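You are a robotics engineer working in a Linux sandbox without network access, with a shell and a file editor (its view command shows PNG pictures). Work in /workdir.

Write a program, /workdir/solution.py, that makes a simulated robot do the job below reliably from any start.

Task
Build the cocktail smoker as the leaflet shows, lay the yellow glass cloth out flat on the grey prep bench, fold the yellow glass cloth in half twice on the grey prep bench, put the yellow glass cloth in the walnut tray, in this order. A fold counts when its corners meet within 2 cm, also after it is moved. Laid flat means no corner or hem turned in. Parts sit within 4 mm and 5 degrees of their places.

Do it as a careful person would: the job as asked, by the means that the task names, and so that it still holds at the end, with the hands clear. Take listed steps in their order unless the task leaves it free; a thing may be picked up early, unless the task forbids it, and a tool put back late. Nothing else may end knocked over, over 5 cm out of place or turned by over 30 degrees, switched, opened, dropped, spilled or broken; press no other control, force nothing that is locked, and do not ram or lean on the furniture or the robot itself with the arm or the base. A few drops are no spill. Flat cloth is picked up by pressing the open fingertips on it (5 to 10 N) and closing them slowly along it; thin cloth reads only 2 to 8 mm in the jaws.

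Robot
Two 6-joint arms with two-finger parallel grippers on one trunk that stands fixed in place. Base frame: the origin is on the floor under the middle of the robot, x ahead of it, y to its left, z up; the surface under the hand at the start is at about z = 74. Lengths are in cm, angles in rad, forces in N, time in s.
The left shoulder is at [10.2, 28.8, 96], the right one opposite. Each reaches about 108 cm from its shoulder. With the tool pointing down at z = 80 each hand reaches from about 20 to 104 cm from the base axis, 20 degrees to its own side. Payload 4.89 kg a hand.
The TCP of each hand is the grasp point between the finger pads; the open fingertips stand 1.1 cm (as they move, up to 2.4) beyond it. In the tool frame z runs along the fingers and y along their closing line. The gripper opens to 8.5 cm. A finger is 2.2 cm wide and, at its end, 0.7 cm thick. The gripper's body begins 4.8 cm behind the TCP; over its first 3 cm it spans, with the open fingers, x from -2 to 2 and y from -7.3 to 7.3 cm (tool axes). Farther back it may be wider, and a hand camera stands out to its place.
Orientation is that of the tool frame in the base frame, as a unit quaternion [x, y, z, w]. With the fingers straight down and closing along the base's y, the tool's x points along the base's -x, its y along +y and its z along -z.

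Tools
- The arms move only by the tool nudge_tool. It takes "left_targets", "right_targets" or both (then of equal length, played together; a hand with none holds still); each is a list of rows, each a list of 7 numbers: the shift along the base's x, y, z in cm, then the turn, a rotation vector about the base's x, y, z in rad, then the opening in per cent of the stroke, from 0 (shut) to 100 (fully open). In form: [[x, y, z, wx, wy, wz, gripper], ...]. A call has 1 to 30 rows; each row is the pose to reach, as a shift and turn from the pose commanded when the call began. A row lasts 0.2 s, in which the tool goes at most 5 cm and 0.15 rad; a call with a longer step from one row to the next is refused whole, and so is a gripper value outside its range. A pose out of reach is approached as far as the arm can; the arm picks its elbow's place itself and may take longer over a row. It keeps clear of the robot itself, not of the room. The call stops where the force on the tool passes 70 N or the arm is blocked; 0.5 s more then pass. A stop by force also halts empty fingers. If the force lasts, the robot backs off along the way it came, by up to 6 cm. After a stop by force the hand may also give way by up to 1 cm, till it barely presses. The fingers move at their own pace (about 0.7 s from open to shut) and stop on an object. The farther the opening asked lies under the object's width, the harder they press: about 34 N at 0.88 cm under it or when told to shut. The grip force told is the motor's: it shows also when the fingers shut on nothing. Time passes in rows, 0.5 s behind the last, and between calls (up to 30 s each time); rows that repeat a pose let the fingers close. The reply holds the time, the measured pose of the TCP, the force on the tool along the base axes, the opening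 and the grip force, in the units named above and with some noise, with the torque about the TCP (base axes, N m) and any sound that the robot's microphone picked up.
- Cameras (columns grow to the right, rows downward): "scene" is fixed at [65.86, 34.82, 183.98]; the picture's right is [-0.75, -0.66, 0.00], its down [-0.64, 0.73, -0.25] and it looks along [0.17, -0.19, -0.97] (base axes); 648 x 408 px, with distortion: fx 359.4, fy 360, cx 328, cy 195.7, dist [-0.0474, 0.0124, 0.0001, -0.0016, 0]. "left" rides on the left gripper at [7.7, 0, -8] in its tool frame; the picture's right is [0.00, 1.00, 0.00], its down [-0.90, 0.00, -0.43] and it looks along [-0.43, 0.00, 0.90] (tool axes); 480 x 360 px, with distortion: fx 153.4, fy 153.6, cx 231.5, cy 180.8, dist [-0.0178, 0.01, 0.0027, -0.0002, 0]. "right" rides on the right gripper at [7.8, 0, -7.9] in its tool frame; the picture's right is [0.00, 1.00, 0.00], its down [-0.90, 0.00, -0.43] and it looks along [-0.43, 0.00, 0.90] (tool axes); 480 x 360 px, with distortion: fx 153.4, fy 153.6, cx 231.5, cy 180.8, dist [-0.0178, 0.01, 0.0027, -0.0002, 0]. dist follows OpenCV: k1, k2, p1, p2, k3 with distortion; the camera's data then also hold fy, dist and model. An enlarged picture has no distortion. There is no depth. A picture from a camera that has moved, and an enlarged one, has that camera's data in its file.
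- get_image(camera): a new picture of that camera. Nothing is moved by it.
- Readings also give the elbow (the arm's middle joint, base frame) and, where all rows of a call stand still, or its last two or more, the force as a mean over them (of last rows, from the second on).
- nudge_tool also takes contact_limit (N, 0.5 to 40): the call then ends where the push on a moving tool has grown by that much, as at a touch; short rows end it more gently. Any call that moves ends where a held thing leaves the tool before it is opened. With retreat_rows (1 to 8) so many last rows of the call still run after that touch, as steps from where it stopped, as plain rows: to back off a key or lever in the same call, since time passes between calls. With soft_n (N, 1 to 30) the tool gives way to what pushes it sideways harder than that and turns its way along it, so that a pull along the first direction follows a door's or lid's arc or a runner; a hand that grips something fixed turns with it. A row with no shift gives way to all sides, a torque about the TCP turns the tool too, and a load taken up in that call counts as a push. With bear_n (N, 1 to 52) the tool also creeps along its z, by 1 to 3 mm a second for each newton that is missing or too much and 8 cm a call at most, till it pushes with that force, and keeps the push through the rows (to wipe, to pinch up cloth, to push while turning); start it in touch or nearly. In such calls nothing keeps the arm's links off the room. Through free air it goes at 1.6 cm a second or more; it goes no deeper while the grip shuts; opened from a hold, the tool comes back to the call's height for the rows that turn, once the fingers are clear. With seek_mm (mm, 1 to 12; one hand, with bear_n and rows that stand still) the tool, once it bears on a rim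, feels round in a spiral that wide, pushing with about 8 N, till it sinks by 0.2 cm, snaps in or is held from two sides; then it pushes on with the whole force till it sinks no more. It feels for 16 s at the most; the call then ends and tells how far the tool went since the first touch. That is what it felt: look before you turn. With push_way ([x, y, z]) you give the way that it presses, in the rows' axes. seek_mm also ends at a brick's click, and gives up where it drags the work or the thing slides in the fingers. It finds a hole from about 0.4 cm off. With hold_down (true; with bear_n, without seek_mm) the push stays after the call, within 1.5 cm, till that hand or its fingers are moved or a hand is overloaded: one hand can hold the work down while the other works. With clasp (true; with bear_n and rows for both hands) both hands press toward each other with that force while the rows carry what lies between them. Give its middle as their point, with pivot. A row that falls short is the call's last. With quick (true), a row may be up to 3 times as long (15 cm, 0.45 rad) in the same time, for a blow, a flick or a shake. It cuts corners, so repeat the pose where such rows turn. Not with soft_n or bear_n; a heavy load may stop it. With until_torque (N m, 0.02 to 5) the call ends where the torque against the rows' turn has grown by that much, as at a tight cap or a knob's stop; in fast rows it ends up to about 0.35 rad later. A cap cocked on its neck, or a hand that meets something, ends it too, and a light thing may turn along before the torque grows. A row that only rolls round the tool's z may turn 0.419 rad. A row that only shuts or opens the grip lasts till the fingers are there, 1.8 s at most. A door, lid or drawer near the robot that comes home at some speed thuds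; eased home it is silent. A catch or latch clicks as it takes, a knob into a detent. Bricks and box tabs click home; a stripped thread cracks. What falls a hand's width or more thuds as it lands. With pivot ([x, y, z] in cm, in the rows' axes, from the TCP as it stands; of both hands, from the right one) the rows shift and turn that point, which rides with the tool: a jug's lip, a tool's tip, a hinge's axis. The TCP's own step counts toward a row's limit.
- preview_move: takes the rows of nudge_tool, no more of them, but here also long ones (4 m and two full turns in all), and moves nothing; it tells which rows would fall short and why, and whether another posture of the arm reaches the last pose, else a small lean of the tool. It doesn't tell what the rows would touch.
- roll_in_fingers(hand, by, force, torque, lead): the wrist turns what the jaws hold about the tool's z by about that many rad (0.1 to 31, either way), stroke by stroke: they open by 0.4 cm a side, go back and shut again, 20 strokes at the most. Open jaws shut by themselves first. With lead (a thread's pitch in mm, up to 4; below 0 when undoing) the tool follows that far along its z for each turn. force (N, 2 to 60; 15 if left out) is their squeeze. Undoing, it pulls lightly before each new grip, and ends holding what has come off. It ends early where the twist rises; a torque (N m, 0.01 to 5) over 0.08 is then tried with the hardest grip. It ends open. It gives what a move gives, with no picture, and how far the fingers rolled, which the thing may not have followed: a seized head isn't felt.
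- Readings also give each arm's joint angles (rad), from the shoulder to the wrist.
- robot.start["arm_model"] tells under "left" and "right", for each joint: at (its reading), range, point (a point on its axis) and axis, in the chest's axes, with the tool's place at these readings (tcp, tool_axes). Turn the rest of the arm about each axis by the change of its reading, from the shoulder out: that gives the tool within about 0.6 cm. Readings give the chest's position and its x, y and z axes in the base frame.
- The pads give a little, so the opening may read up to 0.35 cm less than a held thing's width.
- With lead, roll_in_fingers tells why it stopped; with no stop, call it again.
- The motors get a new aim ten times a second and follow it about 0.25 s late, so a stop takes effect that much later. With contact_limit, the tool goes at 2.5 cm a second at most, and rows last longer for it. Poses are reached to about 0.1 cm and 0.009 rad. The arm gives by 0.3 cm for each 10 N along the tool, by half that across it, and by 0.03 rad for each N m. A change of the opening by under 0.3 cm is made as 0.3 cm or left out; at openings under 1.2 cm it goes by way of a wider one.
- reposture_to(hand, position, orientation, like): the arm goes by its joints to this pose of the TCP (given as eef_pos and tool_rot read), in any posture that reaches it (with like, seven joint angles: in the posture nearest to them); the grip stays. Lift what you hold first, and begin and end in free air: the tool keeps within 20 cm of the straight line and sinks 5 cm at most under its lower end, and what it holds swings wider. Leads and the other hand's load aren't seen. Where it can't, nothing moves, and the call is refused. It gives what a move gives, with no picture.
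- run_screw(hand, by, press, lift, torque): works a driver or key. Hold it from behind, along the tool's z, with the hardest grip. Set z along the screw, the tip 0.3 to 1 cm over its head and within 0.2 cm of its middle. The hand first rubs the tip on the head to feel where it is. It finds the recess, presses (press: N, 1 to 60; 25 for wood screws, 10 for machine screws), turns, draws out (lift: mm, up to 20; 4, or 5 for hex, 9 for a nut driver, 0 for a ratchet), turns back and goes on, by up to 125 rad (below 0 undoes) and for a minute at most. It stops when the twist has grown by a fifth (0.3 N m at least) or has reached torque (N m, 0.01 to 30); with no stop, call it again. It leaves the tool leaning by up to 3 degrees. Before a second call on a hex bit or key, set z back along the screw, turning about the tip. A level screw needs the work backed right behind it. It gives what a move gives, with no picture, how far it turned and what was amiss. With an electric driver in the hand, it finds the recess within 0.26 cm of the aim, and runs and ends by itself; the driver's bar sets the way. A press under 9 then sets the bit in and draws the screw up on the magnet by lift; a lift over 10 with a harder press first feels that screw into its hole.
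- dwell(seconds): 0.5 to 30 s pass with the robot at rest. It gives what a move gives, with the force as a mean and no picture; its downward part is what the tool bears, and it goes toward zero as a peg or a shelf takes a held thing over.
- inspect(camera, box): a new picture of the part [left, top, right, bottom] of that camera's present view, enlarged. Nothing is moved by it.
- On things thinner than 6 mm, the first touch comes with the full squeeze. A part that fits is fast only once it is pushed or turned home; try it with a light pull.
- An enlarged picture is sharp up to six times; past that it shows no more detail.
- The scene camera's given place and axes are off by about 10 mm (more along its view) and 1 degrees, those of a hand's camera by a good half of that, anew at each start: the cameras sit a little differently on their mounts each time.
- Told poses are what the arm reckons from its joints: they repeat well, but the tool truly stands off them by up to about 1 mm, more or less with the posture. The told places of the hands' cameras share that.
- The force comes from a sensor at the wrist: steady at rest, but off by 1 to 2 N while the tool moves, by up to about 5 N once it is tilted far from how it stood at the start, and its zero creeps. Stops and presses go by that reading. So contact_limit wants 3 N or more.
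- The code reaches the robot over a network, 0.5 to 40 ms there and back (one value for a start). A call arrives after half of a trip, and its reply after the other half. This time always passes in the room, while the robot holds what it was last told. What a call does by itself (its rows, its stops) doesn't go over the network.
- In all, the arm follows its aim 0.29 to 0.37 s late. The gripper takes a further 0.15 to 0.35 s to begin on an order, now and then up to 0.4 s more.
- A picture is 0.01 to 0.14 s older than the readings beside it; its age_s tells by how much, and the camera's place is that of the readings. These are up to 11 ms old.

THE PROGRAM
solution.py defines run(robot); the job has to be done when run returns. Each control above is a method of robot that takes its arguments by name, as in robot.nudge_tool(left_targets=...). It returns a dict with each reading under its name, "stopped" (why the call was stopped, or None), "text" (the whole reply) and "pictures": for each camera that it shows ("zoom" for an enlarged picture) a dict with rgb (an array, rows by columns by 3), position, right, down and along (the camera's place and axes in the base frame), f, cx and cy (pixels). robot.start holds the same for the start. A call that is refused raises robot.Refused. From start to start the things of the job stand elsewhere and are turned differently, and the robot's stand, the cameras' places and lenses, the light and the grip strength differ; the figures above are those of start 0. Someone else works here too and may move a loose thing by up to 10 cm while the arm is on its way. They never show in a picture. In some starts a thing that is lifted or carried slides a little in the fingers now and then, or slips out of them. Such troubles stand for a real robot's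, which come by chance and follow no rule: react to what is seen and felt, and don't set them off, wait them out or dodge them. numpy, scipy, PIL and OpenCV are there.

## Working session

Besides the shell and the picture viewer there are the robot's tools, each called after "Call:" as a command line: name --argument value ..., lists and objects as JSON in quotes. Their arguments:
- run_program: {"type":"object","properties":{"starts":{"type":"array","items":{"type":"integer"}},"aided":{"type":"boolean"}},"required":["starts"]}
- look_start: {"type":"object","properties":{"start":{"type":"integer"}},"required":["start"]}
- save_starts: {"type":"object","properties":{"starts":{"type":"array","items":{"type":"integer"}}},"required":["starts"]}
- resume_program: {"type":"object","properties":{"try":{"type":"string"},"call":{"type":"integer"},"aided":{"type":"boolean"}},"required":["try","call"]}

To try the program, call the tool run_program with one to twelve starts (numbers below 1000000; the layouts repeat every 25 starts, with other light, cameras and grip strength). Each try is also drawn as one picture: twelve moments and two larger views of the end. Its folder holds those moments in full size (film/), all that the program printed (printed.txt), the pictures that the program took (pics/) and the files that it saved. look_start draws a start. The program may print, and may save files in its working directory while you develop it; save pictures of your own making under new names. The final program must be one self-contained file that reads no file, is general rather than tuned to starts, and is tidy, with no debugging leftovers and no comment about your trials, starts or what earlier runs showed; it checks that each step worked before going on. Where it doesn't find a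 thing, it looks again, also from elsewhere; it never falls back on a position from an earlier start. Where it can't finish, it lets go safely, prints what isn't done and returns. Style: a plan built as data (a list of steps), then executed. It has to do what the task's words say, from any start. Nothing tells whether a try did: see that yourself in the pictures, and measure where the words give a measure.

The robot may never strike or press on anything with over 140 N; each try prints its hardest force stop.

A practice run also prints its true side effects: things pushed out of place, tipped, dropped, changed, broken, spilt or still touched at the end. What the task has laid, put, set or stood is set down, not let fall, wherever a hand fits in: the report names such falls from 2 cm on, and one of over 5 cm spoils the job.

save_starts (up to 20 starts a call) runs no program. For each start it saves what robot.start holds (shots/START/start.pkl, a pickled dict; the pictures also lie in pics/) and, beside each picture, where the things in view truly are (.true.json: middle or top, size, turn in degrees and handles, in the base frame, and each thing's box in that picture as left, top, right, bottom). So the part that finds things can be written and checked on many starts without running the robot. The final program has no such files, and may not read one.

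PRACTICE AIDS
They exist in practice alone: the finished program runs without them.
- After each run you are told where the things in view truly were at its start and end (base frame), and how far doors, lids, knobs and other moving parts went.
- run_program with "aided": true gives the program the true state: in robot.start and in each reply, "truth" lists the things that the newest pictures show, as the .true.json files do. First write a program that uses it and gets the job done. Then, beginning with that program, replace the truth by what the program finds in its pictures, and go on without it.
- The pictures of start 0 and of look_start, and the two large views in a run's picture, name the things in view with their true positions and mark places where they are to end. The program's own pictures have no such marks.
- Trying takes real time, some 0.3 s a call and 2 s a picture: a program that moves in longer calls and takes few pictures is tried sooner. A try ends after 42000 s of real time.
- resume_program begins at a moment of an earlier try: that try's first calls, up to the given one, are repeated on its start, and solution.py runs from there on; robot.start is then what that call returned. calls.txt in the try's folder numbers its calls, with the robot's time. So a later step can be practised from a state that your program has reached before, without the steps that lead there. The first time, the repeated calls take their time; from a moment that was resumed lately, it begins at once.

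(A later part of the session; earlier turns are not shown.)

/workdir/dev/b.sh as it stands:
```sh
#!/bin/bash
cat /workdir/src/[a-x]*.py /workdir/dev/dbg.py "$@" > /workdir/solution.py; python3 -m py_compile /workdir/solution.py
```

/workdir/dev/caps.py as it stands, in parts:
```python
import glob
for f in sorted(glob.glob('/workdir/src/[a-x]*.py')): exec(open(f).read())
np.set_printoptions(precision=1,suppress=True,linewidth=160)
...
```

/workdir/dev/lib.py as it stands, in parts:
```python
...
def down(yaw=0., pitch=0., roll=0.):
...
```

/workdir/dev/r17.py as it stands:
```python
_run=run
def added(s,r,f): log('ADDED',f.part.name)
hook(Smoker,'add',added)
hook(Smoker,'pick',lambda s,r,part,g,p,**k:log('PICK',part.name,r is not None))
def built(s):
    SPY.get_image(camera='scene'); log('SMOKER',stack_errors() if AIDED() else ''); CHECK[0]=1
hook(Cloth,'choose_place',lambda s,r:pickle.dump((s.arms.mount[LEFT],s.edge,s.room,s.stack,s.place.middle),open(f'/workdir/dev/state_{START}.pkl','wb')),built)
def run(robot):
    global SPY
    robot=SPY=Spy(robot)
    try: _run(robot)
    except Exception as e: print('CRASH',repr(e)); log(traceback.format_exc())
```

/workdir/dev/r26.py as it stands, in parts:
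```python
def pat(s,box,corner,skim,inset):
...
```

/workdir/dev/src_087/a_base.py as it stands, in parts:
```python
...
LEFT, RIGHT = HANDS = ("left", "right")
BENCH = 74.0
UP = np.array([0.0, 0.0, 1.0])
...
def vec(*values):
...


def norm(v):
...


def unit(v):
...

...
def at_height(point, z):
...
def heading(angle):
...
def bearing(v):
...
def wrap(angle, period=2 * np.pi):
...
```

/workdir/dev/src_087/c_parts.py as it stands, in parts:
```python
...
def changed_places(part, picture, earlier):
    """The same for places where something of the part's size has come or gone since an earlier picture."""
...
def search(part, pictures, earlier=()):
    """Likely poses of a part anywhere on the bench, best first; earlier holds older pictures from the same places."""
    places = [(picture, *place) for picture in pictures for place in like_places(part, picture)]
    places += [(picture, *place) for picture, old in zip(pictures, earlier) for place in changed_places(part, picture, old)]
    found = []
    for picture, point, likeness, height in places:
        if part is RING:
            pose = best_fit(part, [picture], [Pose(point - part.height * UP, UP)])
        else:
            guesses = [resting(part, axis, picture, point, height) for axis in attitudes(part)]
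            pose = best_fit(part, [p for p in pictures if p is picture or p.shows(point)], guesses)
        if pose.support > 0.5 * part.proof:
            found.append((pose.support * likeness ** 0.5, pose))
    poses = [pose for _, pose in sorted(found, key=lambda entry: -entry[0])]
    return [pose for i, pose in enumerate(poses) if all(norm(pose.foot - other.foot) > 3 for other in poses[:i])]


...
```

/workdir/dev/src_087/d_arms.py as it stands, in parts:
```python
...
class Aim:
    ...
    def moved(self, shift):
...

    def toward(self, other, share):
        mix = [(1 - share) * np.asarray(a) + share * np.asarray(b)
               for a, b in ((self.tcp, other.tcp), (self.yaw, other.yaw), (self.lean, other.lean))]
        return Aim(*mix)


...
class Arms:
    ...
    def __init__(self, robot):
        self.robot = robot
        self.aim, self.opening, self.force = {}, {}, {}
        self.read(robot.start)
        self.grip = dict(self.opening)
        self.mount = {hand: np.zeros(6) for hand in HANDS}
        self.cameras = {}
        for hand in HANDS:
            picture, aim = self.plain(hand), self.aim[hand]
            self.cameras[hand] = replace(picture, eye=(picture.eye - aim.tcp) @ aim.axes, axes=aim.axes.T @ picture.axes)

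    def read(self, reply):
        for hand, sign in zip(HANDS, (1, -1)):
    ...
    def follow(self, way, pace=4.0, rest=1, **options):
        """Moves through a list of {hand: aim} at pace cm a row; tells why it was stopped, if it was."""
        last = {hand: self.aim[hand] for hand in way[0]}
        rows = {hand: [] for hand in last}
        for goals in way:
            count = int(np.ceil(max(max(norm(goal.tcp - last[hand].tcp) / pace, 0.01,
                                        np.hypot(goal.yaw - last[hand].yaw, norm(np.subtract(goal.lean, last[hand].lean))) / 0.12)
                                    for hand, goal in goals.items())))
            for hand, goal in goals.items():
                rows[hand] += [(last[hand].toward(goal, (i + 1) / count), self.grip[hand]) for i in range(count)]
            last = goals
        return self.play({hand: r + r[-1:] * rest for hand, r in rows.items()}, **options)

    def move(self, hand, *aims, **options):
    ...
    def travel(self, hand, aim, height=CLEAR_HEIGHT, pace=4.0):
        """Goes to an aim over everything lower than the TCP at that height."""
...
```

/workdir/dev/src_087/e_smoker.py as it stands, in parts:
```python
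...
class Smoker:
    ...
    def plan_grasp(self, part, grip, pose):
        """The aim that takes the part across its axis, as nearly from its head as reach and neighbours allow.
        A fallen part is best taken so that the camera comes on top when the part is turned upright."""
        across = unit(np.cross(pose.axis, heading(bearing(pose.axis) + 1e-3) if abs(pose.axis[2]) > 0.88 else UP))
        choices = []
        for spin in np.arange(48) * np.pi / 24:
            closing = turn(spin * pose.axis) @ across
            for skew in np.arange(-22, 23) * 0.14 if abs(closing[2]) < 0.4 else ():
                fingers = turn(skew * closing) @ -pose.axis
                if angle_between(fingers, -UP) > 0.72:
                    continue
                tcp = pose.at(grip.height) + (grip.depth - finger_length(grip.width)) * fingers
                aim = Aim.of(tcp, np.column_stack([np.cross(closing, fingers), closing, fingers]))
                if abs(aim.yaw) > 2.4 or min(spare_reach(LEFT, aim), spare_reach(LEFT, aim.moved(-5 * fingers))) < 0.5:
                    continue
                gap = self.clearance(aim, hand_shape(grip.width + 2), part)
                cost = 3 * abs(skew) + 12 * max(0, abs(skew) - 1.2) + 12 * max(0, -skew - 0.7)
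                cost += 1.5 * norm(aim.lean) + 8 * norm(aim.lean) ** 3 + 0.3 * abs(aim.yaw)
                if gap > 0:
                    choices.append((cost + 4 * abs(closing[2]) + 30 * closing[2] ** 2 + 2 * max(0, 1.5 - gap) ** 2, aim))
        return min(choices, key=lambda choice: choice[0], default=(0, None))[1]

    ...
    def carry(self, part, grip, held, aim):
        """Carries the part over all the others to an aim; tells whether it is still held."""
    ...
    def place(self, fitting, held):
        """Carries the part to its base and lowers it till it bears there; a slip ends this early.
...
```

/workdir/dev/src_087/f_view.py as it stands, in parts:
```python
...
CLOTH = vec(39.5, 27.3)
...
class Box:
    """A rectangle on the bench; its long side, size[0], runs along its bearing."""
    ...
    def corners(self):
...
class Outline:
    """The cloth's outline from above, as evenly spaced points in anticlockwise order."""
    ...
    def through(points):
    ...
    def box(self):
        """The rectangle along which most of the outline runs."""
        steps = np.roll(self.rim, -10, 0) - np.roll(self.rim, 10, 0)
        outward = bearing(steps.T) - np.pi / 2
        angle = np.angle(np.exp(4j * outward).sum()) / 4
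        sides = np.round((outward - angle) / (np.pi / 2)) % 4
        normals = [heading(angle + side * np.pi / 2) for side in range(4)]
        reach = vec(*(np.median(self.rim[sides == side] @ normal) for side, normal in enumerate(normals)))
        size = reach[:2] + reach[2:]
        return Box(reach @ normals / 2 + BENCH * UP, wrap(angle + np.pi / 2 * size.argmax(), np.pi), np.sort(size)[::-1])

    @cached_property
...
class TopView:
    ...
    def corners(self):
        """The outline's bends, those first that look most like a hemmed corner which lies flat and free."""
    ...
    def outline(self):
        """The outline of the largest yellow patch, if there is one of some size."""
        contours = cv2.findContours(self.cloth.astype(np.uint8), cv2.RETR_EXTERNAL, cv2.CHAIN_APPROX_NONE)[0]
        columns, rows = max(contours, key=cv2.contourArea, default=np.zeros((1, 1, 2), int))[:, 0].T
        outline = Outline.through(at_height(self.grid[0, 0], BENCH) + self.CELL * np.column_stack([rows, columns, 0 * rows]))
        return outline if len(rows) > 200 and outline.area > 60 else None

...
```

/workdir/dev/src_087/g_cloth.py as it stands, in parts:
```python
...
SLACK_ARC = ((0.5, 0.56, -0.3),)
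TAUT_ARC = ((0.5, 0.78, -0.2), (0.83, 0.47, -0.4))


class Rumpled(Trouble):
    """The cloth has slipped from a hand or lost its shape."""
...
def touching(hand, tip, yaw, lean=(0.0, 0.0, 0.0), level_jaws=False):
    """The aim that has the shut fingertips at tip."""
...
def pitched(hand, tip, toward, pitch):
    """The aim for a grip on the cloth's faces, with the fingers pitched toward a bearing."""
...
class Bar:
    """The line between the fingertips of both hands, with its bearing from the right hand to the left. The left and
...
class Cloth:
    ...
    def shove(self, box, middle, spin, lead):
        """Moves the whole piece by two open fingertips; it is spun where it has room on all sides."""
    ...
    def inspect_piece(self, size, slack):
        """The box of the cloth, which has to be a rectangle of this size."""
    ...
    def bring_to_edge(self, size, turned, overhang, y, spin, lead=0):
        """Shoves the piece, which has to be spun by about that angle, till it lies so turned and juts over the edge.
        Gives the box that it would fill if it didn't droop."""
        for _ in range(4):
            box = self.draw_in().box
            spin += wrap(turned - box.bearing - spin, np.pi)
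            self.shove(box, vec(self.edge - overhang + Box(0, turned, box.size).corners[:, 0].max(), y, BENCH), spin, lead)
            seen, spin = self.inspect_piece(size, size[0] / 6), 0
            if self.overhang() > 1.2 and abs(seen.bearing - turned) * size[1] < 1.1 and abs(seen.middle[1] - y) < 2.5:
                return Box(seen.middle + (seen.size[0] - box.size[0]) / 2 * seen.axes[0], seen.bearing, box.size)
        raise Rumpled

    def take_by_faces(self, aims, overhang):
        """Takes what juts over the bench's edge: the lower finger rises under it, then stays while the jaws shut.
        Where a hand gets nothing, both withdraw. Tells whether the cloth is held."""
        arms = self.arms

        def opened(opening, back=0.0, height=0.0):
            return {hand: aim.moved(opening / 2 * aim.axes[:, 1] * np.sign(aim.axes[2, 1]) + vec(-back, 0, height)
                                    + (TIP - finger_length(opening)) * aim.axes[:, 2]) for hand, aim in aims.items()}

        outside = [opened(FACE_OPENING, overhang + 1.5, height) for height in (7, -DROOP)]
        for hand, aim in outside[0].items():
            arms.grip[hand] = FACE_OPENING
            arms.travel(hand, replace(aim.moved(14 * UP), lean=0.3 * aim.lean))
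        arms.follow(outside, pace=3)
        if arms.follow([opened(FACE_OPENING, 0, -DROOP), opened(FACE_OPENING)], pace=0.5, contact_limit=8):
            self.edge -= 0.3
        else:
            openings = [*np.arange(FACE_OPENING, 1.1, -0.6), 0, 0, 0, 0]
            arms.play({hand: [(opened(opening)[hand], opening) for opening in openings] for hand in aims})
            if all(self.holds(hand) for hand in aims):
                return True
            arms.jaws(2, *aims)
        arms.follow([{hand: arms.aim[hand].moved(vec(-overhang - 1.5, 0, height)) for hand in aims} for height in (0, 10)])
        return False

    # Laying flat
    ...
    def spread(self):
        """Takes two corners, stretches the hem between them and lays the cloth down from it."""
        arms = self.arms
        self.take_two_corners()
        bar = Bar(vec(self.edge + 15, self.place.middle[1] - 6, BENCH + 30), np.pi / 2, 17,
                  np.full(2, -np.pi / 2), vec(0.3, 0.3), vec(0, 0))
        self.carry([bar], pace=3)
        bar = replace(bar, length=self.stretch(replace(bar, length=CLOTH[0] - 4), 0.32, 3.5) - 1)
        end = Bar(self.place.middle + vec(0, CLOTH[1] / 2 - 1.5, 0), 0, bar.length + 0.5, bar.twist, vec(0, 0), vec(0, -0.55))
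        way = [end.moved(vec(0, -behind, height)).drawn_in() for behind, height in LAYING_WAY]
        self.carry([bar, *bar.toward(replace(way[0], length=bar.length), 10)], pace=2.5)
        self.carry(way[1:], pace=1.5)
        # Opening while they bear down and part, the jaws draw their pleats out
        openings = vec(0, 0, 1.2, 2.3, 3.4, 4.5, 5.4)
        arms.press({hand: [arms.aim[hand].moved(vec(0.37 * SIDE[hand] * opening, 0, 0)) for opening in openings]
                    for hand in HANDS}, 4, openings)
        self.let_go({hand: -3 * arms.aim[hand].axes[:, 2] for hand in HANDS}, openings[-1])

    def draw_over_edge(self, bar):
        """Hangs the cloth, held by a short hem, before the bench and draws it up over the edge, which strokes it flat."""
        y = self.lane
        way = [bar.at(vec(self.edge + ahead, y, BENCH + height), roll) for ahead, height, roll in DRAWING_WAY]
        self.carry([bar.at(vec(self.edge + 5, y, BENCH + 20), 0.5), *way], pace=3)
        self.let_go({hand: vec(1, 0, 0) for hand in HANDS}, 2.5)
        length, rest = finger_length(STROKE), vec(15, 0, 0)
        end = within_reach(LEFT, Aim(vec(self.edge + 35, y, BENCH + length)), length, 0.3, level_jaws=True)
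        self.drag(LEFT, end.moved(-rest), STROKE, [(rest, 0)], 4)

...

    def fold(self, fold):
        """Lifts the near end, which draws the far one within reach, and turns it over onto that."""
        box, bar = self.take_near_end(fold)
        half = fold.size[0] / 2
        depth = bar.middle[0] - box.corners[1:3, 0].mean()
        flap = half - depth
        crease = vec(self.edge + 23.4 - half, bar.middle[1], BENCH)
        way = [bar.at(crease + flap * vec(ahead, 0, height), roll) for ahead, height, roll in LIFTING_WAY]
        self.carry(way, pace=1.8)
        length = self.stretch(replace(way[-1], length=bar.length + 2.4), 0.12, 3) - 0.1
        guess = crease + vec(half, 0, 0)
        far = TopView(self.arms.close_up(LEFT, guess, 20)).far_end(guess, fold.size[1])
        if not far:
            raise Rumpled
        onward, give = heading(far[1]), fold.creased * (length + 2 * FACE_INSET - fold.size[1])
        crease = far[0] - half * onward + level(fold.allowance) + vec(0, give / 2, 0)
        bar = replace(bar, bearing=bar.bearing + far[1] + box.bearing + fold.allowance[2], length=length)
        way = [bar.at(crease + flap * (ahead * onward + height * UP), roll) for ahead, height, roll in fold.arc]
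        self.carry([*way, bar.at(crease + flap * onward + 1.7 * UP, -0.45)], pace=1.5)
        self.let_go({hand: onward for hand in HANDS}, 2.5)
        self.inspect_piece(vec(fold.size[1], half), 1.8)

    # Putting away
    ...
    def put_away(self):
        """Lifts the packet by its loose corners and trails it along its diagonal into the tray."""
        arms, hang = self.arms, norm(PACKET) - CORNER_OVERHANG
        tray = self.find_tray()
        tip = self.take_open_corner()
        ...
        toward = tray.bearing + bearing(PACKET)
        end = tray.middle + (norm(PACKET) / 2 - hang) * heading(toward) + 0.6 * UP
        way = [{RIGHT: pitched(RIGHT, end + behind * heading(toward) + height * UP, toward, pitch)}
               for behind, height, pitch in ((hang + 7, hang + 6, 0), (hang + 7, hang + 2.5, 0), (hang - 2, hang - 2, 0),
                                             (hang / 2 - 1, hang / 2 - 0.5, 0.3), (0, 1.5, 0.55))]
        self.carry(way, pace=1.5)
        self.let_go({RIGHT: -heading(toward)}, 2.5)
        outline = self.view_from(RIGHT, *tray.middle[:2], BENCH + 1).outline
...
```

```bash
cd /workdir; cat runs/088_start2117/log.txt | cut -c1-200; ls runs | tail -3
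```

```text
[ 638 #2] look area 278 box [74.78  4.41] -1.57 [19.82 13.95] m0.60 [([68.3, 14.7], 1.3), ([68.2, -6.2], 1.4), ([81.9, -5.3], 1.4), ([82.3, 14.0], 1.6)] TRUE ([[80.8, -4.8, 76.1], [81.7, -5.0, 74.7], 
[ 638 #2] before [ 0.9 -0.2 -1.4] [ 0.6 -0.2 -1.6] [ 0.  -0.5 -2. ] [1.7, 0.8, 2.1, 0.4, 1.7, 1.1]
[ 645 #4] skimmed [ 0.2  0.1 -0.6] [-0.1  0.1 -0.8] [-0.7 -0.2 -1.1] [0.6, 0.7, 1.3, 0.4, 0.8, 1.1]
[ 647 #5] pressed [ 0.2  0.2 -0.1] [-0.1  0.2 -0.2] [-0.7 -0.2 -0.2] [0.3, 0.7, 0.8, 0.3, 0.3, 1.0] [81.11 -4.78 74.41]
[ 649 #6] lifted [ 0.2  0.2 -0.5] [-0.1  0.2 -0.7] [-0.7 -0.2 -1.1] [0.6, 0.8, 1.3, 0.4, 0.7, 1.2]
[ 654 #8] skimmed [ 0.2  0.2 -0.5] [-0.1  0.2 -0.7] [-0.7 -0.2 -1.1] [0.6, 0.8, 1.3, 0.4, 0.7, 1.2]
[ 656 #9] pressed [ 0.2  0.2 -0.1] [-0.1  0.2 -0.1] [-0.7 -0.1 -0.2] [0.3, 0.7, 0.7, 0.3, 0.2, 1.0] [81.51 -5.29 74.35]
[ 657 #10] lifted [ 0.2  0.2 -0.5] [-0.1  0.2 -0.7] [-0.7 -0.2 -1.1] [0.6, 0.8, 1.3, 0.4, 0.7, 1.2]
[ 662 #12] look area 279 box [74.79  4.41] 1.57 [19.82 13.94] m0.48 [([68.3, 14.8], 1.3), ([82.0, -5.5], 1.6), ([68.1, -6.1], 1.7), ([82.3, 14.3], 1.8)] TRUE ([[81.5, -5.2, 75.2], [81.7, -5.0, 74.7], 
087_start2122
087_start2124
088_start2117
```

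Call:
resume_program --try "087_start2107" --call 252 --aided true

```text
start 2107: the program ran to its end; ended at 601 s after 23 calls; force stops 0; side effects: none; picture: runs/089_start2107/film.png
truly, at the start (base frame, cm): serving slate middle [66.4, 44.5, 75.1], turned 89.0 degrees; small rocks glass middle [89.0, 63.5, 77.8], turned -42.0 degrees; oak smoker top middle [96.2, 39.5, 77.0], turned 148.0 degrees; steel burner cup middle [84.3, 52.6, 76.2], turned 171.0 degrees; dark smoker lid middle [80.2, 40.8, 75.9], turned 170.0 degrees; yellow glass cloth middle [81.9, 13.7, 76.0], its own corners [[84.1, 5.0, 74.1], [72.7, 12.8, 74.4], [70.1, 9.4, 74.4], [95.0, 17.1, 74.1]], 34% lying open; grey prep bench top [96.8, 17.3, 74.0], turned -90.0 degrees; cloth tray top [75.3, -16.5, 74.6], turned -96.0 degrees; walnut tray middle [75.3, -16.5, 75.3], turned -96.0 degrees
truly, at the end (base frame, cm): serving slate middle [66.4, 44.5, 75.1], turned 89.0 degrees; small rocks glass middle [66.4, 44.5, 79.2], turned -42.0 degrees; oak smoker top middle [66.4, 44.5, 84.2], turned 148.0 degrees; dark smoker lid middle [66.4, 44.5, 87.3], turned 158.0 degrees; yellow glass cloth middle [71.0, 13.0, 74.2], its own corners [[80.5, -0.7, 74.1], [80.7, -0.5, 74.2], [80.3, 26.6, 75.4], [80.2, 26.8, 74.2]], 50% lying open; grey prep bench top [96.8, 17.3, 74.0], turned -90.0 degrees; cloth tray top [75.3, -16.5, 74.6], turned -96.0 degrees; small white bowl middle [65.3, -47.2, 75.4], turned 180.0 degrees; cedar block middle [78.3, -54.2, 78.9], turned -90.0 degrees; walnut tray middle [75.3, -16.5, 75.3], turned -96.0 degrees
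```

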